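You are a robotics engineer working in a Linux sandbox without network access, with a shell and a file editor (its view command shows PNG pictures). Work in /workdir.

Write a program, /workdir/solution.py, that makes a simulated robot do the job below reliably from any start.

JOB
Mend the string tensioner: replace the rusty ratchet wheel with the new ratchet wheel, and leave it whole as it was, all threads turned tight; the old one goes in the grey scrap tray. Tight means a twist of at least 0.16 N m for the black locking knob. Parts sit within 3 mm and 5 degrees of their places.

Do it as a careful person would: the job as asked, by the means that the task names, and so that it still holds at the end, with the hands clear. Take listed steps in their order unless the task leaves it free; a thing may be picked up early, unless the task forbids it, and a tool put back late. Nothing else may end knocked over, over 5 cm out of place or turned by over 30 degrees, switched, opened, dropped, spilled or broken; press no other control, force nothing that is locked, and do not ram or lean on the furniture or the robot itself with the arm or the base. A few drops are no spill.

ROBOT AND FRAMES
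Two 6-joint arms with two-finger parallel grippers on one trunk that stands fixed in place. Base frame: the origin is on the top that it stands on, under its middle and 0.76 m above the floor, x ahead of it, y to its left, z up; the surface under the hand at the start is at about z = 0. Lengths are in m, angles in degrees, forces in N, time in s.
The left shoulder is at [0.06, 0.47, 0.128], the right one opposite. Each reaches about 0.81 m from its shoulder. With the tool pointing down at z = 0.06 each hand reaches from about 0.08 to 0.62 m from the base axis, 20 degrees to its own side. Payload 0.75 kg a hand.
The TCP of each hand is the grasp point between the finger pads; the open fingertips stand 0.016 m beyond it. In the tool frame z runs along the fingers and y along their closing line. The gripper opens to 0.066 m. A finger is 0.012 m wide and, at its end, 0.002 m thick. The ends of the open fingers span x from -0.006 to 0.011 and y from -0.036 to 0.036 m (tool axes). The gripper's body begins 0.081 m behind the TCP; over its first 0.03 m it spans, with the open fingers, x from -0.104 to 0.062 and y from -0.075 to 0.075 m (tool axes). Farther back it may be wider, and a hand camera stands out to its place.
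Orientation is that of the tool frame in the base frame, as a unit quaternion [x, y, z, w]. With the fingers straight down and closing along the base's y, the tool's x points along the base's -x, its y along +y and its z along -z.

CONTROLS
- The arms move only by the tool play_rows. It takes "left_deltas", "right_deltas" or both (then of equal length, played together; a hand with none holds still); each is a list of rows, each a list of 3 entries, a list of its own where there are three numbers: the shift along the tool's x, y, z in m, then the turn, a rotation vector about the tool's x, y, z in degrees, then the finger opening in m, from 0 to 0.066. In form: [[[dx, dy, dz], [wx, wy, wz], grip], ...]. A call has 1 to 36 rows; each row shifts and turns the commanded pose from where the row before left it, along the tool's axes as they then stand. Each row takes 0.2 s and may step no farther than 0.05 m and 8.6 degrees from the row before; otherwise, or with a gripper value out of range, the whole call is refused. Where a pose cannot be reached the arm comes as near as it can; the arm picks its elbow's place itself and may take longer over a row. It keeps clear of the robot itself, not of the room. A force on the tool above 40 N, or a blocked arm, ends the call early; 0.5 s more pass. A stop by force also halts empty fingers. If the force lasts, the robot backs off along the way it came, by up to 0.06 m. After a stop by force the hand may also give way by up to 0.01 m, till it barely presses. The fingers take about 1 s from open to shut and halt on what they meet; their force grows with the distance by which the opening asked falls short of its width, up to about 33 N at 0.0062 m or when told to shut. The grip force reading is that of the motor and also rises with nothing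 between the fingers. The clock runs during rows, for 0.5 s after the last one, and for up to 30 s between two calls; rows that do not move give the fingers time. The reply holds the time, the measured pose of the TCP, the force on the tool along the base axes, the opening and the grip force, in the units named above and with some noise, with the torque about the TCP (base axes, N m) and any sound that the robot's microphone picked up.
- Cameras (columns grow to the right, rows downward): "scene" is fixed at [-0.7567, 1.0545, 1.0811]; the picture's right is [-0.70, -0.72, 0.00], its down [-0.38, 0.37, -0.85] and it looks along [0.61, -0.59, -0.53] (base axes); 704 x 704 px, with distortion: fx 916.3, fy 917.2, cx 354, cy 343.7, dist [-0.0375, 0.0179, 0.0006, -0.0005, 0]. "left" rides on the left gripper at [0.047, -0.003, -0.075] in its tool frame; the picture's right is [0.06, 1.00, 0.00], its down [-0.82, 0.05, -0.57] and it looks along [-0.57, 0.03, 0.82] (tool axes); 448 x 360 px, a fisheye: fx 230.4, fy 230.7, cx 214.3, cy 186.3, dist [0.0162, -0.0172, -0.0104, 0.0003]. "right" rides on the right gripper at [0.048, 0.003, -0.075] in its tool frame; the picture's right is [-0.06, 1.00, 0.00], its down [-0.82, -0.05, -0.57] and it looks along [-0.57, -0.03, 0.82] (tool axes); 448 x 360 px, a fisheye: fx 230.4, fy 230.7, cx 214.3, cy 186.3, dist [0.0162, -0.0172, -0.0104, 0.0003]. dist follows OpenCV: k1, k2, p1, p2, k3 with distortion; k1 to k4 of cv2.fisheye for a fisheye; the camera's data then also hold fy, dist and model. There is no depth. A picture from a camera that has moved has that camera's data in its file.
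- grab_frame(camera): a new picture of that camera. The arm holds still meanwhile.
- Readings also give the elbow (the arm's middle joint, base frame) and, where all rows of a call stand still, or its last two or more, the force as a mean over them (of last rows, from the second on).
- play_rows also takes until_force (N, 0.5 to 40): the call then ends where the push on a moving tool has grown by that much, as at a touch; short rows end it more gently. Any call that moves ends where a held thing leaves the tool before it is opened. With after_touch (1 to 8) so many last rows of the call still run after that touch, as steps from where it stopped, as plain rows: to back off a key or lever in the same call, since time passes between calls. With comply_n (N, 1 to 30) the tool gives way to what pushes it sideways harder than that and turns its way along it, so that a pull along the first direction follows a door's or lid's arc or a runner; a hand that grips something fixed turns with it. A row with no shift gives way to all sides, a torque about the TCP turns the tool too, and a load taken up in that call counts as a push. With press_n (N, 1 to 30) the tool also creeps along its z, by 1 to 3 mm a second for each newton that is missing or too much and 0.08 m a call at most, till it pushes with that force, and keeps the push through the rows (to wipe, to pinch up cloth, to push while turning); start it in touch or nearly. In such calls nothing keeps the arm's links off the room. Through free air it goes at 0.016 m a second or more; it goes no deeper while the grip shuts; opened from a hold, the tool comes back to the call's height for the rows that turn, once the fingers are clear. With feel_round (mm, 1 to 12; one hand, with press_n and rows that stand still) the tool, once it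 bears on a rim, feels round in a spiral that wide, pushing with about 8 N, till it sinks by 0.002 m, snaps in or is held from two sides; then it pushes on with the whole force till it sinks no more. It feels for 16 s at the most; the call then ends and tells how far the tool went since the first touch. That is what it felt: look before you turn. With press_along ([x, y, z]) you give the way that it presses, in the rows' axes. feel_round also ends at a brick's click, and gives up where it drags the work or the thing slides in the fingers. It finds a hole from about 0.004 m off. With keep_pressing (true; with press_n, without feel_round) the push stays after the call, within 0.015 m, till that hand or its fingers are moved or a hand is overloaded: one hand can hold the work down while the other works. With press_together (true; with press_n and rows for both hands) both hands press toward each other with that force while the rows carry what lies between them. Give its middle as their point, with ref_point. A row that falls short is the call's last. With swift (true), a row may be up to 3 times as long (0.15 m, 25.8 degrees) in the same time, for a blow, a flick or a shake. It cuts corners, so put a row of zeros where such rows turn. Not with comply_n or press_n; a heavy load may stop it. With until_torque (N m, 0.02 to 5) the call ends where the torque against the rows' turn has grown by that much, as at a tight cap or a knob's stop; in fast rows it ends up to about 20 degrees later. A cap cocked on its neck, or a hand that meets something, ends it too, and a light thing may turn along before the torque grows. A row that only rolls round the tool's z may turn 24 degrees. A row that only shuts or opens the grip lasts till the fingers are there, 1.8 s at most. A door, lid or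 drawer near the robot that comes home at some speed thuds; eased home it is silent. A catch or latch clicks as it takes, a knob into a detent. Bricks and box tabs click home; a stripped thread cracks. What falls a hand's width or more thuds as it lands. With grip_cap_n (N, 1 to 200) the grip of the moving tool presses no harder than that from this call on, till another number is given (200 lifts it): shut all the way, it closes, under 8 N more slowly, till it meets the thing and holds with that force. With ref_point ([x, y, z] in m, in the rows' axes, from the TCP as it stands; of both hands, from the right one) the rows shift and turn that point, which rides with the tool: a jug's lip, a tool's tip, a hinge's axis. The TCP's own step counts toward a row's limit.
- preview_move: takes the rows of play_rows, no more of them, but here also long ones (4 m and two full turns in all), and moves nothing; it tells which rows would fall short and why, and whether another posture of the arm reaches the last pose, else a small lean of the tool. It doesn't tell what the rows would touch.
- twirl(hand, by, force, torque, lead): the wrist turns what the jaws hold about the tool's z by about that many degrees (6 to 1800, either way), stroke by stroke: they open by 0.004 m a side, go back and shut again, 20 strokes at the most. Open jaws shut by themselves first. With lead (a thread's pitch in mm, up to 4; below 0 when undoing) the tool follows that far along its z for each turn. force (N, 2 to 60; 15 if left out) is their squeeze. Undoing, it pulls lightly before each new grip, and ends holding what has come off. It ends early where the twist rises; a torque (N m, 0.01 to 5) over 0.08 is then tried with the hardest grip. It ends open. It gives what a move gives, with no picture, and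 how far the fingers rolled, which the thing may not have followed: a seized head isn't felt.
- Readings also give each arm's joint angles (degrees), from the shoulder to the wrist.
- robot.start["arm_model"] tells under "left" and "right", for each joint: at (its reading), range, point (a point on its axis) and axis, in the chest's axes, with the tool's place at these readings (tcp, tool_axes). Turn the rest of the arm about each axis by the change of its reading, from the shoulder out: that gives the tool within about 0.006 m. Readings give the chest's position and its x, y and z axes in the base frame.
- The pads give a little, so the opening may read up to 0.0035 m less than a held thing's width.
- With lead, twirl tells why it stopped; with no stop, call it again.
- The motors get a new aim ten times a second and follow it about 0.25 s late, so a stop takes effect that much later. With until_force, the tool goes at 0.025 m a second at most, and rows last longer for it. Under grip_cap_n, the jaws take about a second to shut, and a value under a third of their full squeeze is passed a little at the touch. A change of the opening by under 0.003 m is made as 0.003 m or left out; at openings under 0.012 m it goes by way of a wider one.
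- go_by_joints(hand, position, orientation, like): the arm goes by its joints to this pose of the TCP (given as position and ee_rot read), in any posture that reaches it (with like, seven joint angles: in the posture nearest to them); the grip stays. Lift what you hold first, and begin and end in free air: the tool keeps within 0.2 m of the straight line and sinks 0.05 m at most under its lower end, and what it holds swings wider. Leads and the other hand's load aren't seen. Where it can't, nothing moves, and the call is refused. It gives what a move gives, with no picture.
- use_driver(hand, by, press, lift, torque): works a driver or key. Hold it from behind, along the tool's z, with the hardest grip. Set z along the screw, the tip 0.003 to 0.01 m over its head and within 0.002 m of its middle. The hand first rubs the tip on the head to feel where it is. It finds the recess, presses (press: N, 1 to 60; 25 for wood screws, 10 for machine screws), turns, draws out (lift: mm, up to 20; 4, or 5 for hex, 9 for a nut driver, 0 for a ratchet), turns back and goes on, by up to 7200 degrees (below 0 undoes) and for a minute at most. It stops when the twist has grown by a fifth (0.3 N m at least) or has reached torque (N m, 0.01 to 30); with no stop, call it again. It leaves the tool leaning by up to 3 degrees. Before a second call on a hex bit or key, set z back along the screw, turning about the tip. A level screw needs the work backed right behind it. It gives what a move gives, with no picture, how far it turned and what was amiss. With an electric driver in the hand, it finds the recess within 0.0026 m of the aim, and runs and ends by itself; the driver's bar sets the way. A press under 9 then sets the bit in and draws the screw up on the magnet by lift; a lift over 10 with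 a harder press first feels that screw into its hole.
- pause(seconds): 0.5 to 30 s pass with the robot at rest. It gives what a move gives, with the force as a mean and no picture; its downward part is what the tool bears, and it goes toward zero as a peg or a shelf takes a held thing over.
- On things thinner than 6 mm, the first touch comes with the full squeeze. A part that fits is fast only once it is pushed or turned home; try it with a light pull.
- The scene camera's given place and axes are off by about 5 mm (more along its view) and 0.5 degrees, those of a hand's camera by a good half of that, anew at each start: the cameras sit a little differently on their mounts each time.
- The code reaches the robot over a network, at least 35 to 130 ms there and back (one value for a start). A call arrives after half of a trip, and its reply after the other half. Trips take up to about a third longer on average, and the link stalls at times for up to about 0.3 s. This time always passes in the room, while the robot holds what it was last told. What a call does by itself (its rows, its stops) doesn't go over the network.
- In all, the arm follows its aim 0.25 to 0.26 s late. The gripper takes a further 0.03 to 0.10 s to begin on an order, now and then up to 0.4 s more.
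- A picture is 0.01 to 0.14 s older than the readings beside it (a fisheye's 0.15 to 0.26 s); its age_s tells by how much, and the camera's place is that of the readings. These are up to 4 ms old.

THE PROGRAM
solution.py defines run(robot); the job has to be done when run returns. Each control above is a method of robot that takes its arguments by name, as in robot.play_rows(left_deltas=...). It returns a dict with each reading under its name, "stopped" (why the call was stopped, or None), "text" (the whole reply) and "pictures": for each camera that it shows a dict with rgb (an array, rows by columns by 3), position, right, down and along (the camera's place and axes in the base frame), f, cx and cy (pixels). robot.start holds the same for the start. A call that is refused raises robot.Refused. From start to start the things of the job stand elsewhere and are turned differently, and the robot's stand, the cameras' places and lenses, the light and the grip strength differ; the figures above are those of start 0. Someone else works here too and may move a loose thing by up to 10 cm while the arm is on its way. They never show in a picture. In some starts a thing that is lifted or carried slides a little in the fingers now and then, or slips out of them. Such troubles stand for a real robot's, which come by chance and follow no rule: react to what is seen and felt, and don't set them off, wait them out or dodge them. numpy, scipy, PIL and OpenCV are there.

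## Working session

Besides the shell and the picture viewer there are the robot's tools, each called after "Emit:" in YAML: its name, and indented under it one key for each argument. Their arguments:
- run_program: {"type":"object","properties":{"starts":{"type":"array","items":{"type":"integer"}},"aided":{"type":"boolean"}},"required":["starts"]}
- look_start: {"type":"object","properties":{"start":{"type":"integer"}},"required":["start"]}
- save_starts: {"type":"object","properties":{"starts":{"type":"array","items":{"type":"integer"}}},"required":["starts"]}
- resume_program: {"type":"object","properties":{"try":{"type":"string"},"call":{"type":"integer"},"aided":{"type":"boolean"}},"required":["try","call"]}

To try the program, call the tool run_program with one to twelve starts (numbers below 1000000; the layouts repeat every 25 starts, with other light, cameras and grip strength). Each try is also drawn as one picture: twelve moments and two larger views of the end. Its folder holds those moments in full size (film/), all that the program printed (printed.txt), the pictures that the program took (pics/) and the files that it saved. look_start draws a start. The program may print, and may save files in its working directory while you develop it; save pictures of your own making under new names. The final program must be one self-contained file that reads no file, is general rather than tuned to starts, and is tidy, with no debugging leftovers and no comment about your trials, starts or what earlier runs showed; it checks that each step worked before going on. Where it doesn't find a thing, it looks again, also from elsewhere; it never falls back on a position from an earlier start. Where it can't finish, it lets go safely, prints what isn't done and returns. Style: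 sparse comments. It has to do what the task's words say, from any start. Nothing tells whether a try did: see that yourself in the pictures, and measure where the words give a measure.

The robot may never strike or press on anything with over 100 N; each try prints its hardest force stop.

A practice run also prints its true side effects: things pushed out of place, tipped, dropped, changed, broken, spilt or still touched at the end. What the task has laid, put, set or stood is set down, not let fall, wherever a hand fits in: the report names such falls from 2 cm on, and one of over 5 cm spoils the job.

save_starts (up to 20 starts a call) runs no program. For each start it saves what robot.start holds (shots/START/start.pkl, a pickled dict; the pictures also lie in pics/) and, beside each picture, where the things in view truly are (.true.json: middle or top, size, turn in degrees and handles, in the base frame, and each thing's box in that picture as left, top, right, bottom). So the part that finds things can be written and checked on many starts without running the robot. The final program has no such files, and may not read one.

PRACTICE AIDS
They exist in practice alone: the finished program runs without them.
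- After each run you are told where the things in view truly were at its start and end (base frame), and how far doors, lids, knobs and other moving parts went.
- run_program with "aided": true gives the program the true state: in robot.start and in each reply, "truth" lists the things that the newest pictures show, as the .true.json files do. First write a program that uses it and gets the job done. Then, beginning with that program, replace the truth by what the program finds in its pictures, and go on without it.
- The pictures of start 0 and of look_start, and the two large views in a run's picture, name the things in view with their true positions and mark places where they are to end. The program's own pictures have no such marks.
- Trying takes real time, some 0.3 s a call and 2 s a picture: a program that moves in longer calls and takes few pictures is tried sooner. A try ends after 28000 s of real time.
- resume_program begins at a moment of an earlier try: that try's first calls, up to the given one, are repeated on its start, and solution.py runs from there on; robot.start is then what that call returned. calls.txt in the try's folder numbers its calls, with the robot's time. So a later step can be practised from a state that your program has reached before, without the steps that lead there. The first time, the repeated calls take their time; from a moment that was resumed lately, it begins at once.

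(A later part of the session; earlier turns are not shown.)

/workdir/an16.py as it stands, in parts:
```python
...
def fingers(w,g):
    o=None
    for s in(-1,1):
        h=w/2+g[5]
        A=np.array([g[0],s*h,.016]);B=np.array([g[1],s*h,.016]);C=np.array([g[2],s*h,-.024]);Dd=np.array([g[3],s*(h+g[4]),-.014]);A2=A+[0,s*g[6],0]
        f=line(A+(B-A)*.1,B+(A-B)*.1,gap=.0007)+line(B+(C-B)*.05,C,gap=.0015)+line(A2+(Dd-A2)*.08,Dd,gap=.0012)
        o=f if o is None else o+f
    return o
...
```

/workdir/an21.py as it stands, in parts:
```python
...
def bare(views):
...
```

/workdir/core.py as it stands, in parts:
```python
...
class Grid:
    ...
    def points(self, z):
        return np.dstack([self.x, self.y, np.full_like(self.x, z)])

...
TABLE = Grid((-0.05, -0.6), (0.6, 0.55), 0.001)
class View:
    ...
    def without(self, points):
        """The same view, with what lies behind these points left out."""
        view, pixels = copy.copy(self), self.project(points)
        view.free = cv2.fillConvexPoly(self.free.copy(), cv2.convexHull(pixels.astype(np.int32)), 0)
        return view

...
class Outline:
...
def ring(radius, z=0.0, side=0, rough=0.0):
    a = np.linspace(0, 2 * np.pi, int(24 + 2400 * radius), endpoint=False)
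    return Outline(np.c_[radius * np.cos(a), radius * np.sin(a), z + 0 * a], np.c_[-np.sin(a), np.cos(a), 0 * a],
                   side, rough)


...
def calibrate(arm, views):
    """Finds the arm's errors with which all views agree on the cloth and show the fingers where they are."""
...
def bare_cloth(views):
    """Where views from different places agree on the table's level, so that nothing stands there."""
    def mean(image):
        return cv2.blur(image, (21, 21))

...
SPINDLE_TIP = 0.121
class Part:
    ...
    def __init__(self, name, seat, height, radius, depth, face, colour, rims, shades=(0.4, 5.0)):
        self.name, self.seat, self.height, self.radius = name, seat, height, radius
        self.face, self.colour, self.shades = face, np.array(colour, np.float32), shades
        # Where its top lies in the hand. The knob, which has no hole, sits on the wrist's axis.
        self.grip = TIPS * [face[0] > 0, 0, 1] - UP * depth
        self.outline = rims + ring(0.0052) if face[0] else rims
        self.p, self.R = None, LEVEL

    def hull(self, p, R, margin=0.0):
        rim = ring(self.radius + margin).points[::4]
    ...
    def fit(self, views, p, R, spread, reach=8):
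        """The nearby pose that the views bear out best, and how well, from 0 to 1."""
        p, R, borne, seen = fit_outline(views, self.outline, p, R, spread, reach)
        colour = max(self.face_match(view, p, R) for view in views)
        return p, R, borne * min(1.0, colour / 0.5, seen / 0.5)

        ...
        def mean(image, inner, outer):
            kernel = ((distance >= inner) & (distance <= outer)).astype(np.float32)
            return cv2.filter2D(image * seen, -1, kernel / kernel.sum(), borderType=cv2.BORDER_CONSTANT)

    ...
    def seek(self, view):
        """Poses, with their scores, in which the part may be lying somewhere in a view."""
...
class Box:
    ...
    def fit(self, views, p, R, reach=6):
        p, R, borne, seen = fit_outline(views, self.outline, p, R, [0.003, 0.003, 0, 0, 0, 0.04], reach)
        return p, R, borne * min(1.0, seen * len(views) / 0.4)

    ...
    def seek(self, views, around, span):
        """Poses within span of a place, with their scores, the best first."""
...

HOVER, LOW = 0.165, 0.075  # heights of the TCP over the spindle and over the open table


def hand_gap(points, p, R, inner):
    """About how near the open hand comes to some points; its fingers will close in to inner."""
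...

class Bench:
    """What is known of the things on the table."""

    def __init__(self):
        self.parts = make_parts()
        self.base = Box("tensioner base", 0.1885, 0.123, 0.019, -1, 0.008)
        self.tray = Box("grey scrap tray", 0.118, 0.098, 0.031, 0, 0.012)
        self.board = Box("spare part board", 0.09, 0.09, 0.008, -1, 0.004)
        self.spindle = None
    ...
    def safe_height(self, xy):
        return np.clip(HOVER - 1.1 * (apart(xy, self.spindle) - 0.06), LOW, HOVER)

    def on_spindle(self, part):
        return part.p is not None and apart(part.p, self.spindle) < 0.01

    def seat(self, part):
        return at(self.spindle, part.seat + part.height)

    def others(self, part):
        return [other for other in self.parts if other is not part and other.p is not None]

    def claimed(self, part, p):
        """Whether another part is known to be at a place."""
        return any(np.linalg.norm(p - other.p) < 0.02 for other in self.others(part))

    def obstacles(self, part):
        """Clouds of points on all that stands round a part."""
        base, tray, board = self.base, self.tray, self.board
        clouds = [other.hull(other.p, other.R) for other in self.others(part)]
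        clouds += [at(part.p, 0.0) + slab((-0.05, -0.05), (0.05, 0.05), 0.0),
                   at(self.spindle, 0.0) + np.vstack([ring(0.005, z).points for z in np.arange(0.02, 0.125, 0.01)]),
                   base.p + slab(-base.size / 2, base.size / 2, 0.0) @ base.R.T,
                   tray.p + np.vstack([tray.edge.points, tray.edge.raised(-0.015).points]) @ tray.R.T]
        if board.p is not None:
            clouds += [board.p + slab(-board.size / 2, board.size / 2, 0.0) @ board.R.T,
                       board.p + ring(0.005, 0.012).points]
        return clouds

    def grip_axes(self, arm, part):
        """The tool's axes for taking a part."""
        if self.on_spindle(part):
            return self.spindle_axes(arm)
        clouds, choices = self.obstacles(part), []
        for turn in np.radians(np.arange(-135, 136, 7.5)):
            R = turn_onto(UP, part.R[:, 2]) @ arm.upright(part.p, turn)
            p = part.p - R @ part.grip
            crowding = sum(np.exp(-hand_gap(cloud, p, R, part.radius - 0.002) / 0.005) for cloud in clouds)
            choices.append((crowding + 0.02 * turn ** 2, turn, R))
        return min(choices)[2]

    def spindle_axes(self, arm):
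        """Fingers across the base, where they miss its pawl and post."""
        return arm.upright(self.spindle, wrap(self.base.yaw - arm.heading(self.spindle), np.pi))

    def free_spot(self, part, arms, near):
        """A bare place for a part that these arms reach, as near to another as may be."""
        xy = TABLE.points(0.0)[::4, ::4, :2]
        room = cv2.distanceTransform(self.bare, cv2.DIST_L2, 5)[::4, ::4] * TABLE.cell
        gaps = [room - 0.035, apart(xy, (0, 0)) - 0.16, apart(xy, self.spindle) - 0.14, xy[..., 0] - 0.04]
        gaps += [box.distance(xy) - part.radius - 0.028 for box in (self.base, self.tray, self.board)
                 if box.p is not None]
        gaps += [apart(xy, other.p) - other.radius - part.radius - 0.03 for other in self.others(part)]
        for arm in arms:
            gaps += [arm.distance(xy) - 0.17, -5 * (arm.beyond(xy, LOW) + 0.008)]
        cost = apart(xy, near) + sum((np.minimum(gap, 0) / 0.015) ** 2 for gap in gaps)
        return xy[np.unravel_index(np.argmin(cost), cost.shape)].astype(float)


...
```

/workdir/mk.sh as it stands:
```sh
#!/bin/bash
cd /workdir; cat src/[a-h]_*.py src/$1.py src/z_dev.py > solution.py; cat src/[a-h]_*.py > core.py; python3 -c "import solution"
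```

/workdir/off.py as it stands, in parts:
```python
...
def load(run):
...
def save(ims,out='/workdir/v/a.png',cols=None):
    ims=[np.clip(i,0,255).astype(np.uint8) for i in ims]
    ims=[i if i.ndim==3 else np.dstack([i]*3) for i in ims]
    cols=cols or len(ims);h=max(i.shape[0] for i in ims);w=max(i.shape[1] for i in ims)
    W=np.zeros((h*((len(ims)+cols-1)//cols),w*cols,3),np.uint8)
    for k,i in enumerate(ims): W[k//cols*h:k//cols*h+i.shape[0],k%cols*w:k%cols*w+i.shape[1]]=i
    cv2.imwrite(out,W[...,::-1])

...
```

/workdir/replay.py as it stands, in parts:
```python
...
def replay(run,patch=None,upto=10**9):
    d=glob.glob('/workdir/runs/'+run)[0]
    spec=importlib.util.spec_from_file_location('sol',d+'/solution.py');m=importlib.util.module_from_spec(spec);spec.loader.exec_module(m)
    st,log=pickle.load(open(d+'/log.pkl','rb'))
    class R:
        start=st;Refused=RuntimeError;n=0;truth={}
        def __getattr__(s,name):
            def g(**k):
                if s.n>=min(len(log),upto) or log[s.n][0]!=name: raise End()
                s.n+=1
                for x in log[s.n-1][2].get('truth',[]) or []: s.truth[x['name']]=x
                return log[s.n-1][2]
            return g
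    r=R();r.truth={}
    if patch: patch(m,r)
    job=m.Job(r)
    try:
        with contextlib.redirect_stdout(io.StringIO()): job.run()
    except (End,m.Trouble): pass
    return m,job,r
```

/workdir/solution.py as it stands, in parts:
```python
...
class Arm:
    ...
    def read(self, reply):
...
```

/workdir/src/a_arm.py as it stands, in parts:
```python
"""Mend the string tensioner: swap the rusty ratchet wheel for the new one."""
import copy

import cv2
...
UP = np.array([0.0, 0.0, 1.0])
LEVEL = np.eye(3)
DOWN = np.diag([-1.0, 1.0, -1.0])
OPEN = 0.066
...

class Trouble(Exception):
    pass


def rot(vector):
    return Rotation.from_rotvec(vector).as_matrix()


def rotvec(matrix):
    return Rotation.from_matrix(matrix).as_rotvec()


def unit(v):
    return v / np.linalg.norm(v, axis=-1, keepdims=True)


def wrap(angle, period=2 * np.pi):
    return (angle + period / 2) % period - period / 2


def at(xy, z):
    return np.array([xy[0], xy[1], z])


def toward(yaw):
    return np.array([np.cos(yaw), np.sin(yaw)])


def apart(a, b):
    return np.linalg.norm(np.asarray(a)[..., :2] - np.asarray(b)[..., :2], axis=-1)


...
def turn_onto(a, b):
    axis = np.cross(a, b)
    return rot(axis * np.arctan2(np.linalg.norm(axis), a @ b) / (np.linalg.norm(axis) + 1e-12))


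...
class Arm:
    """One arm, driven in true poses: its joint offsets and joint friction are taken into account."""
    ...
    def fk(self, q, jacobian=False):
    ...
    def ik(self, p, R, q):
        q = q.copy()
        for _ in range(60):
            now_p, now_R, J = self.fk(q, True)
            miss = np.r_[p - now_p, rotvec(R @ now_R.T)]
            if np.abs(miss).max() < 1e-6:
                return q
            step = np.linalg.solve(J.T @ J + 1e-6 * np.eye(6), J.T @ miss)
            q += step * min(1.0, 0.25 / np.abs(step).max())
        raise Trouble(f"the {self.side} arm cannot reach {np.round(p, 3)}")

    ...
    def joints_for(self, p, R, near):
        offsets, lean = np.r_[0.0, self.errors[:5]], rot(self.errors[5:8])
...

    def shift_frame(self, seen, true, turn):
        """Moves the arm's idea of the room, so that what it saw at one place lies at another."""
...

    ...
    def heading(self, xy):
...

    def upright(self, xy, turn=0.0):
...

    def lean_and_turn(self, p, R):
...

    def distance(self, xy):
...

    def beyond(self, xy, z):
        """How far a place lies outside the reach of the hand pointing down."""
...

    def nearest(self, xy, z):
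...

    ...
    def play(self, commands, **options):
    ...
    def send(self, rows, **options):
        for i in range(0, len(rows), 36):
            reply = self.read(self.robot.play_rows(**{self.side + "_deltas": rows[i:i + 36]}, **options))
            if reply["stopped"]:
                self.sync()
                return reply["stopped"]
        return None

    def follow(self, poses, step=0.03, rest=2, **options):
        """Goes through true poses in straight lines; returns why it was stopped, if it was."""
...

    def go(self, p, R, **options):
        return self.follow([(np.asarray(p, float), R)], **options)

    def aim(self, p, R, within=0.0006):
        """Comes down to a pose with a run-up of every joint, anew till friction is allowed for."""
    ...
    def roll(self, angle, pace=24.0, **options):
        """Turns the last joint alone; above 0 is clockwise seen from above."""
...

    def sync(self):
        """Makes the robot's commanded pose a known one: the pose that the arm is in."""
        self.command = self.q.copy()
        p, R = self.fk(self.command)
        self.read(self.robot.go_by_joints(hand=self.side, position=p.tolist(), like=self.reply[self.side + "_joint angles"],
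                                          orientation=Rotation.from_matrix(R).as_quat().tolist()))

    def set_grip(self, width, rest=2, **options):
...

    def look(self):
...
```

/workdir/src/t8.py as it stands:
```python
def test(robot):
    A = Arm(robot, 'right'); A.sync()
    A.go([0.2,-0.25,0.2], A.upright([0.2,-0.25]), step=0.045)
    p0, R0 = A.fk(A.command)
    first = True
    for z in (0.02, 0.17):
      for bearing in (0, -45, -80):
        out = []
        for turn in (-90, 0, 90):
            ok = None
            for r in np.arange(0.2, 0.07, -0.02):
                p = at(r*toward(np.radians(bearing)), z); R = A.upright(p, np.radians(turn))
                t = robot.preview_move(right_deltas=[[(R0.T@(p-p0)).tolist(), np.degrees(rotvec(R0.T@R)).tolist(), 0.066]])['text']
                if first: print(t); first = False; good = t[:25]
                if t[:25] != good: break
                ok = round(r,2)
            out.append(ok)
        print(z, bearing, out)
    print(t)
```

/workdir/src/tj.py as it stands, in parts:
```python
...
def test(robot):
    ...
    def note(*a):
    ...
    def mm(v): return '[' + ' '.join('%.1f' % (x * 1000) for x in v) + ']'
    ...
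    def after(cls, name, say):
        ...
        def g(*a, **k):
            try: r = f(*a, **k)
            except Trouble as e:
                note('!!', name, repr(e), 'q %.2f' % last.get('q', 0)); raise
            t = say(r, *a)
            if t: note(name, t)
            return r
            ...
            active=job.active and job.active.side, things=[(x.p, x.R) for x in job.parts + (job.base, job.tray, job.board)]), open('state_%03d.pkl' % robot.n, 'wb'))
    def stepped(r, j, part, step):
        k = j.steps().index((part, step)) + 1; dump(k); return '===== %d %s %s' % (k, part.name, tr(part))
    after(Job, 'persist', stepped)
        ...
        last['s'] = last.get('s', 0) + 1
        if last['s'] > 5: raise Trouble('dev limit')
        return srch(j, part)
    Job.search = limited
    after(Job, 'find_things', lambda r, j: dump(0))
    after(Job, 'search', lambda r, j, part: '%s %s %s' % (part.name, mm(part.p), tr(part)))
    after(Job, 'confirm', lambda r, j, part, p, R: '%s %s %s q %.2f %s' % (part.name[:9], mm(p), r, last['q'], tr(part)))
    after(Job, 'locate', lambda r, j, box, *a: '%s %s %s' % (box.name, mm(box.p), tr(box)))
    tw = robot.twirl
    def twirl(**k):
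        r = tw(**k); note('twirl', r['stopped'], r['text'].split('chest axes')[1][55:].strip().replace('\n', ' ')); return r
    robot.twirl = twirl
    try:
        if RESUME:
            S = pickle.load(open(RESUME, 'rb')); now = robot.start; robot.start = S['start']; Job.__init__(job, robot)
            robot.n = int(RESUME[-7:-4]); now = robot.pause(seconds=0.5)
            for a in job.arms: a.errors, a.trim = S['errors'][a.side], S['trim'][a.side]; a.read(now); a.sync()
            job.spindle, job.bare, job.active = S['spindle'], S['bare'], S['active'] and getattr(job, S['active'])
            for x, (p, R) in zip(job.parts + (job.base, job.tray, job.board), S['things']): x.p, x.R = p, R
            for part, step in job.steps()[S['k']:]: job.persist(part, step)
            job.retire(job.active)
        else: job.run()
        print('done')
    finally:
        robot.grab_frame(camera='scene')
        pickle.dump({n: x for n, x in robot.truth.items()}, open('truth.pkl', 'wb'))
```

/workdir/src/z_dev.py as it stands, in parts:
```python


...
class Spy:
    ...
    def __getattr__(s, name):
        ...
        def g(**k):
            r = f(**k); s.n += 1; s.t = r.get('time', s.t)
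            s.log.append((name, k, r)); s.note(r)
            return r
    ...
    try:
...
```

```bash
cd /workdir && grep -l preview runs/*/solution.py; python3 - <<'E'
import pickle,glob,collections
seen=collections.Counter()
for f in sorted(glob.glob('runs/*/log.pkl')):
    if 'preview' not in open(f.replace('log.pkl','solution.py')).read(): continue
    st,log=pickle.load(open(f,'rb'))
    for name,k,r in log:
        if name=='preview_move':
            key=''.join(c for c in r['text'] if not c.isdigit())[:60]
            seen[key]+=1
            if seen[key]==1: print(f,list(r),repr(r['text'][:500]))
E
grep -n -B3 -A14 preview src/t[0-9].py | head -50
```

```text
runs/005_start9/solution.py
runs/013_start0/solution.py
runs/005_start9/log.pkl ['stopped', 'text', 'every row is in reach', 'truth', 'pictures'] 'every row is in reach'
runs/013_start0/log.pkl ['stopped', 'text', 'right hand would fall short', 'truth', 'pictures'] "right hand would fall short: row 1 (row 1: the arm would meet the robot's body; short by 0.006 m and 1.0 degrees; no clear posture reaches the last pose from here; it does with the tool turned by [-10.0, 11.0, 0.0] degrees about the base axes)"
src/t1.py-4-    L.go([0.25, 0.42, 0.28], pointing_down(0), step=0.045)
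src/t1.py-5-    c = np.array(robot.truth['black locking knob']['centre'])
src/t1.py-6-    views = []
src/t1.py:7:    print(robot.preview_move(right_deltas=[[[0,0,0],[0,0,0],0.066]])['text'][:600])
src/t1.py-8-    for p, y in (([0.28, -0.33, 0.24], 0), ([0.2, -0.27, 0.16], 45), ([0.31, -0.19, 0.2], -45), ([0.19, -0.15, 0.24], 0), ([0.24, -0.08, 0.2], 45), ([0.22, -0.03, 0.21], -40), (at(c, 0.18), 0)):
src/t1.py-9-        R = pointing_down(A.heading(p) + np.radians(y))
src/t1.py-10-        A.go(p, R, rest=3, step=0.04)
src/t1.py-11-        print('miss', (A.p - p) * 1000, np.degrees(A.q - A.last[2]), A.last[0])
src/t1.py-12-        views.append(A.look())
src/t1.py-13-    t = time.time()
src/t1.py-14-    print(calibrate(A, views), A.fit, np.degrees(A.errors[:5]), A.errors[5:8] * 1000, np.degrees(A.errors[8:]), time.time() - t)
src/t1.py-15-    R = pointing_down(A.heading(c))
src/t1.py-16-    for z in (0.16, 0.135, 0.13):
src/t1.py-17-        for k in range(3):
src/t1.py-18-            A.go(at(c, z), R)
src/t1.py-19-            print('miss', (A.p - at(c, z)) * 1000, np.degrees(A.q - A.last[2]), A.last[0])
src/t1.py-20-        A.look()
src/t1.py-21-    print(np.degrees(A.lag_bias))
--
src/t8.py-11-            ok = None
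src/t8.py-12-            for r in np.arange(0.2, 0.07, -0.02):
src/t8.py-13-                p = at(r*toward(np.radians(bearing)), z); R = A.upright(p, np.radians(turn))
src/t8.py:14:                t = robot.preview_move(right_deltas=[[(R0.T@(p-p0)).tolist(), np.degrees(rotvec(R0.T@R)).tolist(), 0.066]])['text']
src/t8.py-15-                if first: print(t); first = False; good = t[:25]
src/t8.py-16-                if t[:25] != good: break
src/t8.py-17-                ok = round(r,2)
src/t8.py-18-            out.append(ok)
src/t8.py-19-        print(z, bearing, out)
src/t8.py-20-    print(t)
```

```bash
cd /workdir && python3 - <<'E'
from PIL import Image
import glob
f=sorted(glob.glob('runs/017_start17/pics/*scene.png'))[-1]
im=Image.open(f).crop((150,150,600,560)).resize((900,820),Image.LANCZOS);im.save('v/a.png')
E
```

```text
(no output)
```

View /workdir/v/a.png

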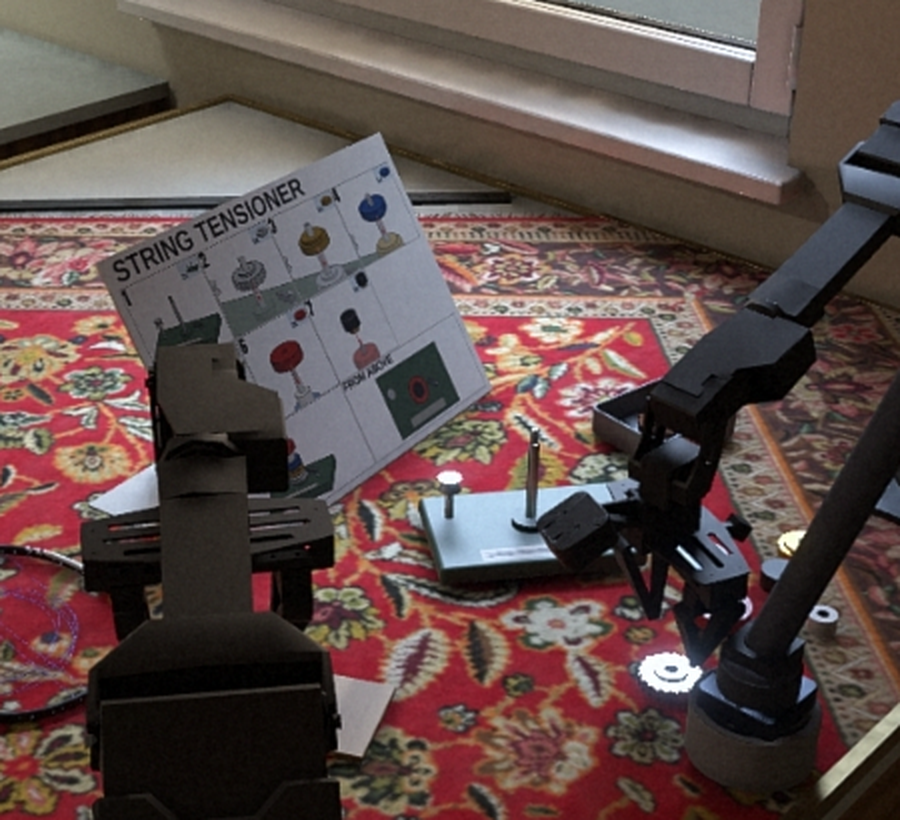

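```bash
cd /workdir && cp -r src src_017 && python3 - <<'E'
import re
def sub(f,a,b,n=1):
    s=open(f).read(); assert s.count(a)>=1,(f,a); assert n!=1 or s.count(a)==1,(f,a,s.count(a)); open(f,'w').write(s.replace(a,b))
A='src/a_arm.py'
sub(A,'''class Trouble(Exception):
    pass
''','''class Trouble(Exception):
    """The job cannot be finished."""


class Setback(Trouble):
    """A step has failed and may be tried again."""
''')
sub(A,'raise Trouble(f"the {self.side} arm cannot reach','raise Setback(f"the {self.side} arm cannot reach')
sub(A,'''            if reply["stopped"]:
                self.sync()
                return reply["stopped"]
        return None
''','''            if reply["stopped"] or "out of reach" in reply["text"]:
                short = np.linalg.norm(self.fk(self.command)[0] - self.fk(self.q)[0]) > 0.012
                self.sync()
                return reply["stopped"] or ("out of reach" if short else None)
        return None
''')
sub(A,'''    def go(self, p, R, **options):
        return self.follow([(np.asarray(p, float), R)], **options)
''','''    def reaches(self, p, R):
        """Whether the hand can turn to these axes where it is, and then go to the place."""
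        (now_p, now_R), (to_p, to_R) = self.fk(self.command), self.fk(self.joints_for(p, R, self.q))
        rows = [[[0, 0, 0], np.degrees(rotvec(now_R.T @ to_R)).tolist(), self.grip],
                [((to_p - now_p) @ to_R).tolist(), [0, 0, 0], self.grip]]
        return "fall short" not in self.robot.preview_move(**{self.side + "_deltas": rows})["text"]
''')
sub(A,'''    def sync(self):
        """Makes the robot's commanded pose a known one: the pose that the arm is in."""
        self.command = self.q.copy()
        p, R = self.fk(self.command)
        self.read(self.robot.go_by_joints(hand=self.side, position=p.tolist(), like=self.reply[self.side + "_joint angles"],
                                          orientation=Rotation.from_matrix(R).as_quat().tolist()))
''','''    def sync(self, command=None):
        """Sets the robot's commanded pose, which stops and long chains of rows leave uncertain."""
        self.command = (self.q if command is None else command).copy()
        p, R = self.fk(self.command)
        self.read(self.robot.go_by_joints(hand=self.side, position=p.tolist(),
                                          orientation=Rotation.from_matrix(R).as_quat().tolist(),
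                                          like=self.reply[self.side + "_joint angles"]))
''')
T='src/e_things.py'
sub(T,'''        self.p, self.R = None, LEVEL

    def hull(''','''        self.p, self.R, self.lost = None, LEVEL, False
        self.held_p, self.held_R = self.grip, DOWN

    def tool_at(self, R):
        """Where the TCP holds the part by its rim, with the tool in these axes."""
        return self.p - 0.007 * self.R[:, 2] - R @ (self.grip + UP * 0.007)

    def hull(''')
B='src/f_bench.py'
sub(B,'''HOVER, LOW = 0.165, 0.075  # heights of the TCP over the spindle and over the open table
''','''HOVER, LOW = 0.165, 0.075  # heights of the TCP over the spindle and over the open table
TRUNK = np.zeros(2)
''')
sub(B,'''        return np.clip(HOVER - 1.1 * (apart(xy, self.spindle) - 0.06), LOW, HOVER)
''','''        return np.clip(HOVER - 1.1 * min(apart(xy, self.spindle) - 0.06, 2 * (apart(xy, TRUNK) - 0.12)), LOW, HOVER)
''')
sub(B,'''                   at(self.spindle, 0.0) + np.vstack([ring(0.005, z).points for z in np.arange(0.02, 0.125, 0.01)]),
''','''                   at(self.spindle, 0.0) + pillar(0.005, 0.125), pillar(0.05, 0.15),
''')
sub(B,'''class Bench:''','''def pillar(radius, height):
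    return np.vstack([ring(radius, z).points for z in np.arange(height, 0.0, -0.01)])


class Bench:''')
s=open(B).read()
a=s.index('    def grip_axes');b=s.index('    def spindle_axes')
s=s[:a]+'''    def grip_choices(self, arm, part, pitches=(0,)):
        """Tool axes for taking a loose part, the roomiest first."""
        clouds, choices = self.obstacles(part), []
        for pitch in np.radians(pitches):
            for turn in np.radians(np.arange(-135, 136, 7.5)):
                R = turn_onto(UP, part.R[:, 2]) @ arm.upright(part.p, turn) @ rot([0, pitch, 0])
                gaps = np.array([hand_gap(cloud, part.tool_at(R), R, part.radius - 0.002) for cloud in clouds])
                choices.append((np.exp(-gaps / 0.005).sum() + 0.02 * turn ** 2 + pitch ** 2, R))
        return [R for _, R in sorted(choices, key=lambda choice: choice[0])]

'''+s[b:]
s=s.replace("apart(xy, (0, 0)) - 0.16","apart(xy, TRUNK) - 0.17")
open(B,'w').write(s)
E
cat > src/g_job.py <<'E'


SURVEY = ((0.27, 0.33, 0.25, 0), (0.12, 0.24, 0.22, 0), (0.2, 0.27, 0.17, -45), (0.3, 0.2, 0.2, 45),
          (0.19, 0.12, 0.25, 0), (0.24, 0.08, 0.2, -45), (0.22, 0.03, 0.21, 40))
PITCH = 0.00125
STROKE = np.radians(330)
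CLIMB = PITCH * STROKE / (2 * np.pi)
SQUEEZE = 20
TWIST = 0.3


class Lost(Setback):
    """A part is not where it was thought to be."""

    def __init__(self, part):
        super().__init__(f"the {part.name} is not where it should be")
        part.lost = True


class Job(Bench):
    def __init__(self, robot):
        super().__init__()
        self.robot = robot
        self.arms = self.left, self.right = Arm(robot, "left"), Arm(robot, "right")
        self.rusty, self.new, *self.spacers, self.knob = self.parts
        self.active = None
        self.tight = False

    # Moving

    def move(self, arm, poses, **options):
        stopped = arm.follow(poses, **options)
        if arm.holds and (stopped or arm.width < 0.012):
            self.check_hold(arm)
        if stopped and "until_force" not in options:
            raise Setback(f"the {arm.side} arm was stopped")
        return stopped

    def lower(self, arm, p, R, force=8):
        """Comes down to a pose; False if something is in the way. Joint friction alone can stop it once or twice."""
        for more in (0, 3, 5):
            if not self.move(arm, [(p, R)], step=0.005, until_force=force + more) or arm.p[2] < p[2] + 0.005:
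                return True
        return False

    def rise(self, arm):
        if arm.p[2] < self.safe_height(arm.p) - 0.005:
            self.move(arm, [(at(arm.p, self.safe_height(arm.p)), arm.R)], step=0.012)

    def travel(self, arm, p, R):
        """Goes to a pose by the near side of the table, low over the cloth and high over the tensioner."""
        if self.active not in (None, arm):
            self.retire(self.active)
        self.active = arm
        corners = [arm.p[:2], p[:2]]
        inner, outer = sorted(corners, key=lambda xy: abs(xy[1]))
        if outer[0] > inner[0] + 0.04 and apart(inner, outer) > 0.15:
            corners.insert(1, np.array([inner[0] + 0.03, outer[1]]))
        marks = np.r_[0.0, np.cumsum(apart(corners[1:], corners[:-1]))]
        ends = arm.lean_and_turn(arm.p, arm.R), arm.lean_and_turn(p, R)
        near = marks[-1] < 0.02 and abs(ends[0][1] - ends[1][1]) < 0.3
        poses = []
        for k in np.linspace(0.0, 1.0, int(max(marks[-1] / 0.025, abs(ends[0][1] - ends[1][1]) / 0.5)) + 2):
            way = k * marks[-1]
            xy = np.array([np.interp(way, marks, axis) for axis in np.transpose(corners)])
            xy = unit(xy) * max(apart(xy, TRUNK), min(0.14, *apart(corners[::len(corners) - 1], TRUNK)))
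            lean, turn = ((1 - k) * a + k * b for a, b in zip(*ends))
            z = max(0.0 if near else self.safe_height(xy), arm.p[2] - way, p[2] - (marks[-1] - way))
            poses.append((arm.nearest(xy, z), rot(lean) @ arm.upright(xy, turn)))
        self.move(arm, poses + [(p, R)], rest=0)
        arm.sync(arm.command)

    def retire(self, arm):
        home = np.array([0.2, 0.36 * np.sign(arm.foot[1]), 0.2])
        if self.spindle is None:
            self.move(arm, [(arm.nearest(arm.p, 0.2), arm.R), (home, arm.upright(home))], step=0.045)
        else:
            self.travel(arm, home, arm.upright(home))
        self.active = None

    def nearest_arm(self, *places):
        return min(self.arms, key=lambda arm: max(map(arm.distance, places)) - 0.03 * (arm is self.right))

    def worker(self, *places):
        """An arm that reaches all these places, if there is one."""
        arm = self.nearest_arm(*places)
        margin = 0.012 * (arm is self.left)
        return arm if all(arm.beyond(p, self.safe_height(p)) < -margin for p in places) else None

    # Finding things

    def survey(self, arm, around, span):
        """Calibrates an arm and finds the tensioner as that arm sees it."""
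        side, views = np.sign(arm.foot[1]), []

        def look_from(p, turn):
            self.move(arm, [(p, arm.upright(p, np.radians(side * turn)))], step=0.045, rest=3)
            views.append(arm.look())

        def knob_over(p, views):
            return self.knob.fit(views, at(p, 0.133), LEVEL, [0.004, 0.004, 0.001, 0, 0, 0])

        def knob_score(p):
            return np.mean(sorted(knob_over(p, [view])[2] for view in views)[-2:])

        for shift in (0.0, -0.03, -0.015):
            for x, y, z, turn in SURVEY:
                look_from(np.array([x + shift, side * (y + shift), z]), turn)
            if not calibrate(arm, views):
                continue
            p, R, score = max(self.base.seek(views, around, span), key=lambda fit: fit[2] + knob_score(fit[0]))
            if score + knob_score(p) < 0.88:
                continue
            for turn in (50, -50) if arm.beyond(p, 0.175) < 0.03 else (10, -10):
                look_from(arm.nearest(p, 0.175), turn)
            calibrate(arm, views)
            top, _, score = knob_over(p, views[-2:])
            if score > 0.35:
                self.base.p, self.base.R, _ = self.base.fit(views[-3:], p, R)
                self.retire(arm)
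                return views, top, self.base.yaw
        raise Trouble("the tensioner was not found")

    def find_things(self):
        left_views, seen, seen_yaw = self.survey(self.left, np.array([0.22, -0.03]), 0.25)
        right_views, top, yaw = self.survey(self.right, seen, 0.12)
        self.left.shift_frame(seen, top, wrap(yaw - seen_yaw, np.pi))
        for view in left_views:
            view.place(self.left.errors)
        self.spindle = top[:2]
        self.bare = bare_cloth(left_views) | bare_cloth(right_views)
        for part in [self.rusty, self.knob] + self.spacers:
            part.p = self.seat(part)
        self.tray.p, self.tray.R, score = self.tray.seek(right_views, np.array([0.25, -0.33]), 0.22)[0]
        if score < 0.55:
            self.locate(self.tray, self.right)
        self.new.p, self.new.R, score = max(
            [(at((0.22, 0.22), 0.02), LEVEL, 0.0)] + [fit for view in left_views[:5] for fit in self.new.seek(view)
                                                     if not self.claimed(self.new, fit[0])], key=lambda fit: fit[2])
        p, R, borne = self.board.seek(left_views, self.new.p, 0.1)[0]
        if borne > 0.45:
            self.board.p, self.board.R = p, R
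        if score < 0.42:
            self.search(self.new)

    def look_round(self, arm, place, z=0.18):
        views, p = [], arm.nearest(place, z)
        for turn in np.radians([-110, 0, 110]):
            self.travel(arm, p, arm.upright(p, turn))
            views.append(arm.look())
        return views

    def locate(self, box, arm):
        """Finds the tray or the base anew."""
        place = box.p
        for z in (0.2, 0.24):
            p, R, score = box.seek(self.look_round(arm, place, z), box.p, 0.15)[0]
            if score > 0.5:
                box.p, box.R = p, R
                return
            place = p
        raise Trouble(f"the {box.name} was not found")

    def check_base(self, view):
        """Follows the tensioner, with all that is on its spindle, if a view shows that it has been moved."""
        base, old = self.base, self.base.p
        p, _, score = base.seek([view], old, 0.12)[0]
        if apart(p, old) > 0.006 and score > base.fit([view], old, base.R)[2]:
            stack = [part for part in self.parts if self.on_spindle(part) and part is not view.arm.holds]
            self.locate(base, view.arm)
            if apart(base.p, old) > 0.003:
                self.spindle = base.p[:2]
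                for part in stack:
                    part.p = at(self.spindle, part.p[2])
                raise Setback("the tensioner has been moved")

    def refit(self, part, view, spread):
        """Takes a part's pose from a close view; gives how far it lay from where it was thought to be."""
        threaded = self.on_spindle(part)
        level = [spread, spread, spread / 2, 0, 0, 0]
        p, R, score = part.fit([view], part.p, part.R, level if threaded else level[:3] + [0.1, 0.1, 0])
        if score < 0.33:
            if threaded:
                self.check_base(view)
            raise Lost(part)
        if not threaded and R[2, 2] > np.cos(np.radians(7)):
            p, R, _ = part.fit([view], p, LEVEL, level, reach=4)
        moved = np.linalg.norm(p - part.p)
        part.p, part.R = p, R
        return moved

    def confirm(self, part, p, R):
        """Looks at a place from two sides for a part standing there."""
        arm, views = self.nearest_arm(p), []
        over = arm.nearest(p, max(self.safe_height(p), p[2] + 0.06))
        for turn in np.radians([-40, 40]):
            self.travel(arm, over, arm.upright(over, turn))
            views.append(arm.look())
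        tilt = 0.12 * (apart(p, self.spindle) > 0.01)
        p, R, score = max((part.fit(views, start, R, [0.004] * 3 + [tilt, tilt, 0], reach=10)
                           for start in (p, at(p, part.height))), key=lambda fit: fit[2])
        found = score > (0.42 if tilt else 0.36) and p[2] > part.height - 0.004
        if found:
            part.p, part.R, part.lost = p, R, False
        return found

    def search(self, part):
        """Looks for a part: on the spindle, round where it was, and then all over the table."""
        last, tried = part.p, []
        if apart(last, self.spindle) < 0.08 and self.confirm(part, self.seat(part), LEVEL):
            return
        for place in [last] + [last[:2] + 0.12 * toward(a) for a in np.radians([180, -60, 60])] + [
                (x, y) for y in (-0.15, -0.3, 0.15, 0.3) for x in (0.12, 0.28)]:
            place = np.array([np.clip(place[0], 0.12, max(0.28, last[0])), place[1]])
            views = self.look_round(self.nearest_arm(place), place)
            guesses = sorted((fit for view in views for fit in part.seek(view)), key=lambda fit: -fit[2])
            for p, R, score in guesses:
                if score > 0.44 and not self.claimed(part, p) and all(apart(p, other) > 0.01 for other in tried):
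                    if self.confirm(part, p, R):
                        return
                    tried.append(p)
        raise Trouble(f"the {part.name} was not found")

    def review(self):
        """Makes sure of all parts that lie loose."""
        for part in self.parts:
            if not self.on_spindle(part) and not self.confirm(part, part.p, part.R):
                self.search(part)

    # Holding things

    def check_hold(self, arm):
        if arm.width > 0.012:
            arm.play([arm.command] * 4)
        if arm.width < 0.012:
            part, arm.holds = arm.holds, None
            part.p = arm.p.copy()
            raise Lost(part)

    def in_hand(self, arm):
        """Sees how the held part lies in the fingers."""
        part, view, best = arm.holds, arm.look(), 0.3
        for shift, tilt in [((0, 0), 0.0), ((0, 0.004), 0.0), ((0, 0.008), 0.0), ((0, -0.004), 0.0),
                            ((0.004, 0), 0.0), ((-0.004, 0), 0.0), ((0, 0), 0.2), ((0, 0), -0.2)]:
            p = view.tool_p + view.tool_R @ (part.held_p + [shift[0], 0, shift[1]])
            R = view.tool_R @ rot([0, tilt, 0]) @ part.held_R
            p, R, score = part.fit([view], p, R, [0.003, 0.001, 0.002, 0.01, 0.1, 0])
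            if score > best + 0.03:
                best, part.p, part.R = score, p, R
        if best == 0.3 or arm.width < 0.012:
            self.check_hold(arm)
            part.p, part.R = view.tool_p + view.tool_R @ part.held_p, view.tool_R @ part.held_R
        part.held_p, part.held_R = (part.p - view.tool_p) @ view.tool_R, view.tool_R.T @ part.R
        return view.without(part.hull(part.p, part.R, 0.002))

    def askew(self, part):
        return part.held_R[2, 2] > -np.cos(np.radians(10))

    def holding_pose(self, arm, bottom, R):
        """The tool's pose, near R, with which the part it holds stands level on a point."""
        part = arm.holds
        if (R @ part.held_R)[2, 2] < np.cos(np.radians(4)):
            R = turn_onto(R @ part.held_R[:, 2], UP) @ R
        return bottom + UP * part.height - R @ part.held_p, R

    def grip_axes(self, arm, part):
        """The tool's axes for taking a part. Near the trunk the hand may have to lean."""
        if self.on_spindle(part):
            return self.spindle_axes(arm)
        if apart(part.p, TRUNK) > 0.15:
            return self.grip_choices(arm, part)[0]
        over = at(unit(part.p[:2]) * max(apart(part.p, TRUNK), 0.1), HOVER)
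        self.travel(arm, over, arm.upright(over))
        for R in self.grip_choices(arm, part, (0, -15, 15, -30, 30))[:40]:
            if arm.reaches(part.tool_at(R) - unit(at(part.p, 0.0)) * 0.005, R):
                return R
        raise Trouble(f"the {part.name} lies too near the trunk")

    def reach_round(self, arm, part, wanted=None):
        """Brings the open fingers round a part."""
        threaded, lead = self.on_spindle(part), np.zeros(3)
        for _ in range(4):
            R = self.grip_axes(arm, part) if wanted is None else wanted
            self.travel(arm, at(self.spindle, HOVER) if threaded else part.tool_at(R) - 0.05 * R[:, 2], R)
            before = part.R[:, 2]
            if self.refit(part, arm.look(), 0.004) < 0.005 and before @ part.R[:, 2] > 0.995:
                break
        if threaded and np.linalg.norm(part.p - self.seat(part)) < 0.003:
            part.p = self.seat(part)
        for within in (0.0025, 0.003, 0.003, 0.004, 0.004):
            p = part.tool_at(R) + lead
            self.move(arm, [(p - (0.015 if threaded else 0.035) * R[:, 2], R)], step=0.012)
            if threaded:
                self.move(arm, [(p, R)], step=0.005)
            elif not self.lower(arm, p, R):
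                self.rise(arm)
                self.review()
                break
            view = arm.look()
            self.refit(part, view, 0.002)
            if np.abs((view.tool_p - part.tool_at(view.tool_R)) @ view.tool_R).max() < within:
                x, _, z = part.R[:, 2] @ view.tool_R
                part.held_p, part.held_R = (part.p - view.tool_p) @ view.tool_R, rot([0, np.arctan(x / z), 0]) @ DOWN
                return
            lead = np.clip(0.3 * lead + 0.7 * (p - arm.p), -0.006, 0.006)
        raise Setback(f"the fingers did not come round the {part.name}")

    def let_go(self, arm):
        part, arm.holds = arm.holds, None
        part.p, part.R = arm.p + arm.R @ part.held_p, LEVEL
        arm.set_grip(OPEN)
        self.move(arm, [(arm.p - 0.035 * arm.R[:, 2], arm.R)], step=0.015)
        self.refit(part, arm.look(), 0.002)

    def take(self, arm, part):
        self.reach_round(arm, part)
        threaded = self.on_spindle(part)
        arm.set_grip(0.0, grip_cap_n=SQUEEZE)
        arm.holds = part
        self.check_hold(arm)
        self.move(arm, [(at(arm.p, HOVER) if threaded else arm.p + 0.025 * part.R[:, 2], arm.R)], step=0.012)

    def set_down(self, arm, spot, R):
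        """Lowers the held part from over a spot and lets it go; not if something is in the way."""
        self.move(arm, [(arm.p - UP * 0.008, arm.R)], step=0.004)
        if not self.lower(arm, *self.holding_pose(arm, spot - UP * 0.001, R)):
            self.move(arm, [self.holding_pose(arm, spot + UP * 0.04, R)])
            return False
        self.let_go(arm)
        return True

    def lay_aside(self, arm, arms, near):
        part = arm.holds
        for attempt in range(4):
            spot = at(self.free_spot(part, arms, near), 0.0)
            part.p, part.R = spot + UP * part.height, LEVEL
            R = self.grip_choices(arm, part)[0]
            self.travel(arm, *self.holding_pose(arm, spot + UP * 0.04, R))
            self.in_hand(arm)
            if self.set_down(arm, spot, R):
                return self.review() if attempt else None
            self.bare[apart(TABLE.points(0.0), spot) < 0.05] = 0
        raise Trouble(f"there is no room for the {part.name}")

    # The steps of the job

    def recover(self):
        """Lifts the hand clear, frees it, and finds what has been lost."""
        arm = self.active
        if arm:
            if not arm.holds:
                arm.set_grip(OPEN)
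            self.rise(arm)
            if arm.holds:
                self.lay_aside(arm, [self.nearest_arm(self.spindle), arm], arm.p)
        for part in self.parts:
            if part.lost:
                self.search(part)

    def persist(self, step, part):
        setback = None
        for _ in range(8):
            try:
                if setback:
                    print(f"Trying again: {setback}.")
                    self.recover()
                return step(part)
            except Setback as error:
                setback = error
        raise Trouble(str(setback))

    def bring(self, part, goal):
        """Takes a part with an arm that reaches the goal; the other arm hands it over if need be."""
        if not self.worker(part.p, goal):
            arm = self.nearest_arm(part.p)
            self.take(arm, part)
            self.lay_aside(arm, self.arms, (0.18, 0.0))
        arm = self.worker(part.p, goal)
        if not arm:
            raise Setback(f"the {part.name} is out of reach")
        self.take(arm, part)
        return arm

    def park(self, part):
        if self.base.distance(part.p) > part.radius + 0.005:
            return
        arm = self.nearest_arm(part.p)
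        if part is self.knob and self.on_spindle(part):
            self.unscrew(arm)
        else:
            self.take(arm, part)
        self.lay_aside(arm, [arm], (0.12, 0.22 * np.sign(arm.foot[1])))

    def scrapped(self):
        return not self.rusty.lost and self.tray.distance(self.rusty.p, -0.02) == 0 and self.rusty.p[2] < 0.025

    def scrap(self, part):
        if self.scrapped():
            return
        tray = self.tray
        arm = self.bring(part, tray.p)
        for _ in range(4):
            R = arm.upright(tray.p, wrap(tray.yaw + np.pi / 2 - arm.heading(tray.p), np.pi))
            self.travel(arm, *self.holding_pose(arm, at(tray.p, 0.06), R))
            p, turned, score = tray.fit([self.in_hand(arm)], tray.p, tray.R, reach=8)
            if score > 0.5:
                tray.p, tray.R = p, turned
                if self.set_down(arm, at(tray.p, 0.004), R):
                    return
            self.locate(tray, arm)
        raise Trouble("the rusty wheel does not go into the tray")

    def enter(self, arm, R, depth):
        """Feels the held part onto the spindle's tip."""
        part = arm.holds
        offsets = [np.zeros(2)] * 2 + [0.002 * toward(a) for a in np.radians([0, 180, 90, 270])]
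        for attempt, offset in enumerate(offsets):
            if self.askew(part):
                raise Setback(f"the {part.name} is held askew")
            if not attempt:
                self.travel(arm, *self.holding_pose(arm, at(self.spindle, SPINDLE_TIP + 0.02), R))
                self.check_base(self.in_hand(arm))
            else:
                self.in_hand(arm)
            p, tool = self.holding_pose(arm, at(self.spindle + offset, SPINDLE_TIP + 0.004), R)
            arm.aim(p, tool)
            self.move(arm, [(p - UP * (depth + 0.006), tool)], step=0.002, until_force=8)
            self.in_hand(arm)
            if part.p[2] - part.height < SPINDLE_TIP - depth + 0.003:
                return
            self.move(arm, [(arm.p + UP * 0.016, arm.R)], step=0.008)
        raise Setback(f"the {part.name} did not go onto the spindle")

    def seated(self, part):
        return not part.lost and self.on_spindle(part) and abs(part.p[2] - self.seat(part)[2]) < 0.0045

    def mount(self, part):
        if self.seated(part):
            return
        arm = self.bring(part, self.spindle)
        R = self.spindle_axes(arm)
        self.enter(arm, R, 0.012)
        self.lower(arm, *self.holding_pose(arm, at(self.spindle, part.seat - 0.002), R), force=10)
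        self.let_go(arm)
        if not self.seated(part):
            raise Setback(f"the {part.name} is not down on its seat")

    def next_stroke(self, arm, way, p):
        arm.set_grip(0.046, rest=0)
        arm.roll(-way * STROKE)
        if abs(arm.p[2] - p[2]) > 0.0018:
            self.move(arm, [(p, arm.R)], step=0.002)
        arm.set_grip(0.0, rest=1, grip_cap_n=SQUEEZE)

    def unscrew(self, arm):
        knob = self.knob
        self.reach_round(arm, knob, arm.upright(self.spindle, -STROKE / 2))
        arm.set_grip(0.0, grip_cap_n=SQUEEZE)
        self.tight = False
        top = at(self.spindle, knob.p[2])
        for _ in range(14):
            arm.roll(-STROKE)
            top[2] = min(top[2] + CLIMB, 0.141)
            if top[2] > 0.1385:
                command, knob.held_p = arm.command.copy(), (top - arm.p) @ arm.R
                self.move(arm, [(arm.p + UP * 0.004, arm.R)], step=0.002)
                if arm.force[2] > -11 and not self.move(arm, [(at(arm.p, HOVER), arm.R)], step=0.003, until_force=9):
                    arm.holds = knob
                    return self.check_hold(arm)
                arm.play([command] * 2)
            self.next_stroke(arm, -1, top + UP * knob.grip[2])
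        raise Setback("the knob did not come off")

    def screw_on(self, knob):
        if self.tight:
            return
        if self.on_spindle(knob):
            arm = self.nearest_arm(self.spindle)
            self.reach_round(arm, knob, arm.upright(self.spindle, STROKE / 2))
            arm.set_grip(0.0, grip_cap_n=SQUEEZE)
        else:
            arm = self.bring(knob, self.spindle)
            self.enter(arm, arm.upright(self.spindle, STROKE / 2), 0.006)
            arm.holds = None
        top = at(self.spindle, knob.p[2])
        for _ in range(12):
            if arm.roll(STROKE, until_torque=0.12):
                break
            top[2] = max(top[2] - CLIMB, 0.133)
            self.next_stroke(arm, 1, top + UP * knob.grip[2])
        reply = arm.read(self.robot.twirl(hand=arm.side, by=90, force=30, torque=TWIST, lead=PITCH * 1000))
        arm.sync()
        arm.set_grip(OPEN)
        self.rise(arm)
        knob.p, knob.R = self.seat(knob), LEVEL
        self.refit(knob, arm.look(), 0.002)
        if "rose to the torque" not in reply["text"] or not self.seated(knob):
            raise Setback("the knob is not down tight")
        self.tight = True

    def check_scrap(self, part):
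        self.locate(self.tray, self.nearest_arm(self.tray.p))
        if not self.confirm(part, part.p, part.R):
            raise Lost(part)
        self.scrap(part)

    def steps(self):
        return ([(self.park, part) for part in [self.knob] + self.spacers[::-1]] + [(self.scrap, self.rusty)]
                + [(self.mount, part) for part in [self.new] + self.spacers]
                + [(self.screw_on, self.knob), (self.check_scrap, self.rusty)])

    def run(self):
        for arm in self.arms:
            arm.sync()
        self.find_things()
        for step, part in self.steps():
            self.persist(step, part)
        self.retire(self.active)
E
python3 - <<'E'
f='/workdir/src/tj.py';s=open(f).read()
s=s.replace("def stepped(r, j, part, step):\n        k = j.steps().index((part, step))","def stepped(r, j, step, part):\n        k = j.steps().index((step, part))")
s=s.replace("for part, step in job.steps()[S['k']:]: job.persist(part, step)","for step, part in job.steps()[S['k']:]: job.persist(step, part)")
s=s.replace("note('!!', name, repr(e),","note('!!', name, str(e),")
s=s.replace("    tw = robot.twirl","""    after(Job, 'reach_round', lambda r, j, arm, part, *a: '%s %s pitch %.0f' % (arm.side, mm(part.held_p - part.grip), np.degrees(part.held_R[0, 2])))
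    after(Job, 'recover', lambda r, j: 'ok')
    after(Job, 'check_hold', lambda r, j, arm: '')
    after(Job, 'move', lambda r, j, *a: '')
    for nm in ('enter', 'mount', 'screw_on', 'unscrew', 'check_base', 'grip_axes', 'bring'): after(Job, nm, lambda *a: '')
    tw = robot.twirl""")
s=s.replace("""            except Trouble as e:
                note('!!', name, str(e), 'q %.2f' % last.get('q', 0)); raise""","""            except Trouble as e:
                if last.get('e') is not e: note('!!', name, str(e), 'q %.2f' % last.get('q', 0))
                last['e'] = e; raise""")
open(f,'w').write(s)
E
./mk.sh tj && python3 -m pyflakes core.py 2>/dev/null | head; grep -n "\.go(" core.py
```

```text
(no output)
```

```bash
cd /workdir && cat > ed.py <<'E'
def sub(f,a,b,n=1):
    f='/workdir/src/'+f
    s=open(f).read(); assert s.count(a)==n,(f,a,s.count(a)); open(f,'w').write(s.replace(a,b))
E
python3 - <<'E'
from ed import sub
G='g_job.py'
sub(G,'''        offsets = [np.zeros(2)] * 2 + [0.002 * toward(a) for a in np.radians([0, 180, 90, 270])]
        for attempt, offset in enumerate(offsets):
            if self.askew(part):
                raise Setback(f"the {part.name} is held askew")
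            if not attempt:
                self.travel(arm, *self.holding_pose(arm, at(self.spindle, SPINDLE_TIP + 0.02), R))
                self.check_base(self.in_hand(arm))
            else:
                self.in_hand(arm)
''','''        self.travel(arm, *self.holding_pose(arm, at(self.spindle, SPINDLE_TIP + 0.02), R))
        for offset in [np.zeros(2)] * 2 + [0.002 * toward(a) for a in np.radians([0, 180, 90, 270])]:
            self.check_base(self.in_hand(arm))
            self.check_level(part)
''')
sub(G,'''    def askew(self, part):
        return part.held_R[2, 2] > -np.cos(np.radians(10))
''','''    def check_level(self, part):
        if part.held_R[2, 2] > -np.cos(np.radians(10)):
            raise Setback(f"the {part.name} is held askew")
''')
sub(G,'''        self.take(arm, part)
        return arm
''','''        self.take(arm, part)
        self.check_level(part)
        return arm
''')
sub(G,'''        self.locate(self.tray, self.nearest_arm(self.tray.p))
        if not self.confirm(part, part.p, part.R):
            raise Lost(part)
''','''        if not self.confirm(part, part.p, part.R):
            self.locate(self.tray, self.active)
            raise Lost(part)
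''')
sub(G,'''    def recover(self):
        """Lifts the hand clear, frees it, and finds what has been lost."""
        arm = self.active
        if arm:
            if not arm.holds:
                arm.set_grip(OPEN)
            self.rise(arm)
            if arm.holds:
                self.lay_aside(arm, [self.nearest_arm(self.spindle), arm], arm.p)
        for part in self.parts:
''','''    def free_hand(self):
        arm = self.active
        if arm:
            if not arm.holds:
                arm.set_grip(OPEN)
            self.rise(arm)
            if arm.holds:
                self.lay_aside(arm, [self.nearest_arm(self.spindle), arm], arm.p)

    def recover(self):
        self.free_hand()
        for part in self.parts:
''')
s=open('/workdir/src/g_job.py').read()
s+='''
    def undone(self):
        if self.spindle is None:
            return ["the tensioner is untouched"]
        faults = [] if self.scrapped() else ["the rusty wheel is not in the tray"]
        faults += [f"the {part.name} is not in its place" for part in [self.new] + self.spacers if not self.seated(part)]
        return faults + ([] if self.tight else ["the knob is not tightened"])

    def give_up(self):
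        for _ in range(2):
            with contextlib.suppress(Trouble, self.robot.Refused):
                self.free_hand()
                if self.active:
                    self.retire(self.active)


def run(robot):
    job = Job(robot)
    try:
        job.run()
        print("The tensioner is mended.")
    except (Trouble, robot.Refused) as trouble:
        job.give_up()
        print(f"Stopped, as {trouble}. Not done: {'; '.join(job.undone()) or 'the last check'}.")
'''
open('/workdir/src/g_job.py','w').write(s)
sub('a_arm.py','import copy\n','import contextlib\nimport copy\n')
sub('a_arm.py','''        self.read(self.robot.go_by_joints(hand=self.side, position=p.tolist(),
                                          orientation=Rotation.from_matrix(R).as_quat().tolist(),
                                          like=self.reply[self.side + "_joint angles"]))
''','''        with contextlib.suppress(self.robot.Refused):
            self.read(self.robot.go_by_joints(hand=self.side, position=p.tolist(),
                                              orientation=Rotation.from_matrix(R).as_quat().tolist(),
                                              like=self.reply[self.side + "_joint angles"]))
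''')
sub('f_bench.py','if other is not part and other.p is not None]','if other is not part and other.p is not None and not other.lost]')
sub('tj.py',"    after(Job, 'recover',","""    after(Arm, 'sync', lambda r, arm, *a: '')
    after(Job, 'recover',""")
sub('z_dev.py',"""            r = f(**k); s.n += 1""","""            try: r = f(**k)
            except s.Refused as e:
                open('notes.txt', 'a').write('!! REFUSED %s %s\\n' % (name, str(e)[:150])); raise
            s.n += 1""")
E
./mk.sh tj; grep -n "new.p, self.new.R, score" -A3 core.py | head
```

```text
964:        self.new.p, self.new.R, score = max(
965-            [(at((0.22, 0.22), 0.02), LEVEL, 0.0)] + [fit for view in left_views[:5] for fit in self.new.seek(view)
966-                                                     if not self.claimed(self.new, fit[0])], key=lambda fit: fit[2])
967-        p, R, borne = self.board.seek(left_views, self.new.p, 0.1)[0]
```

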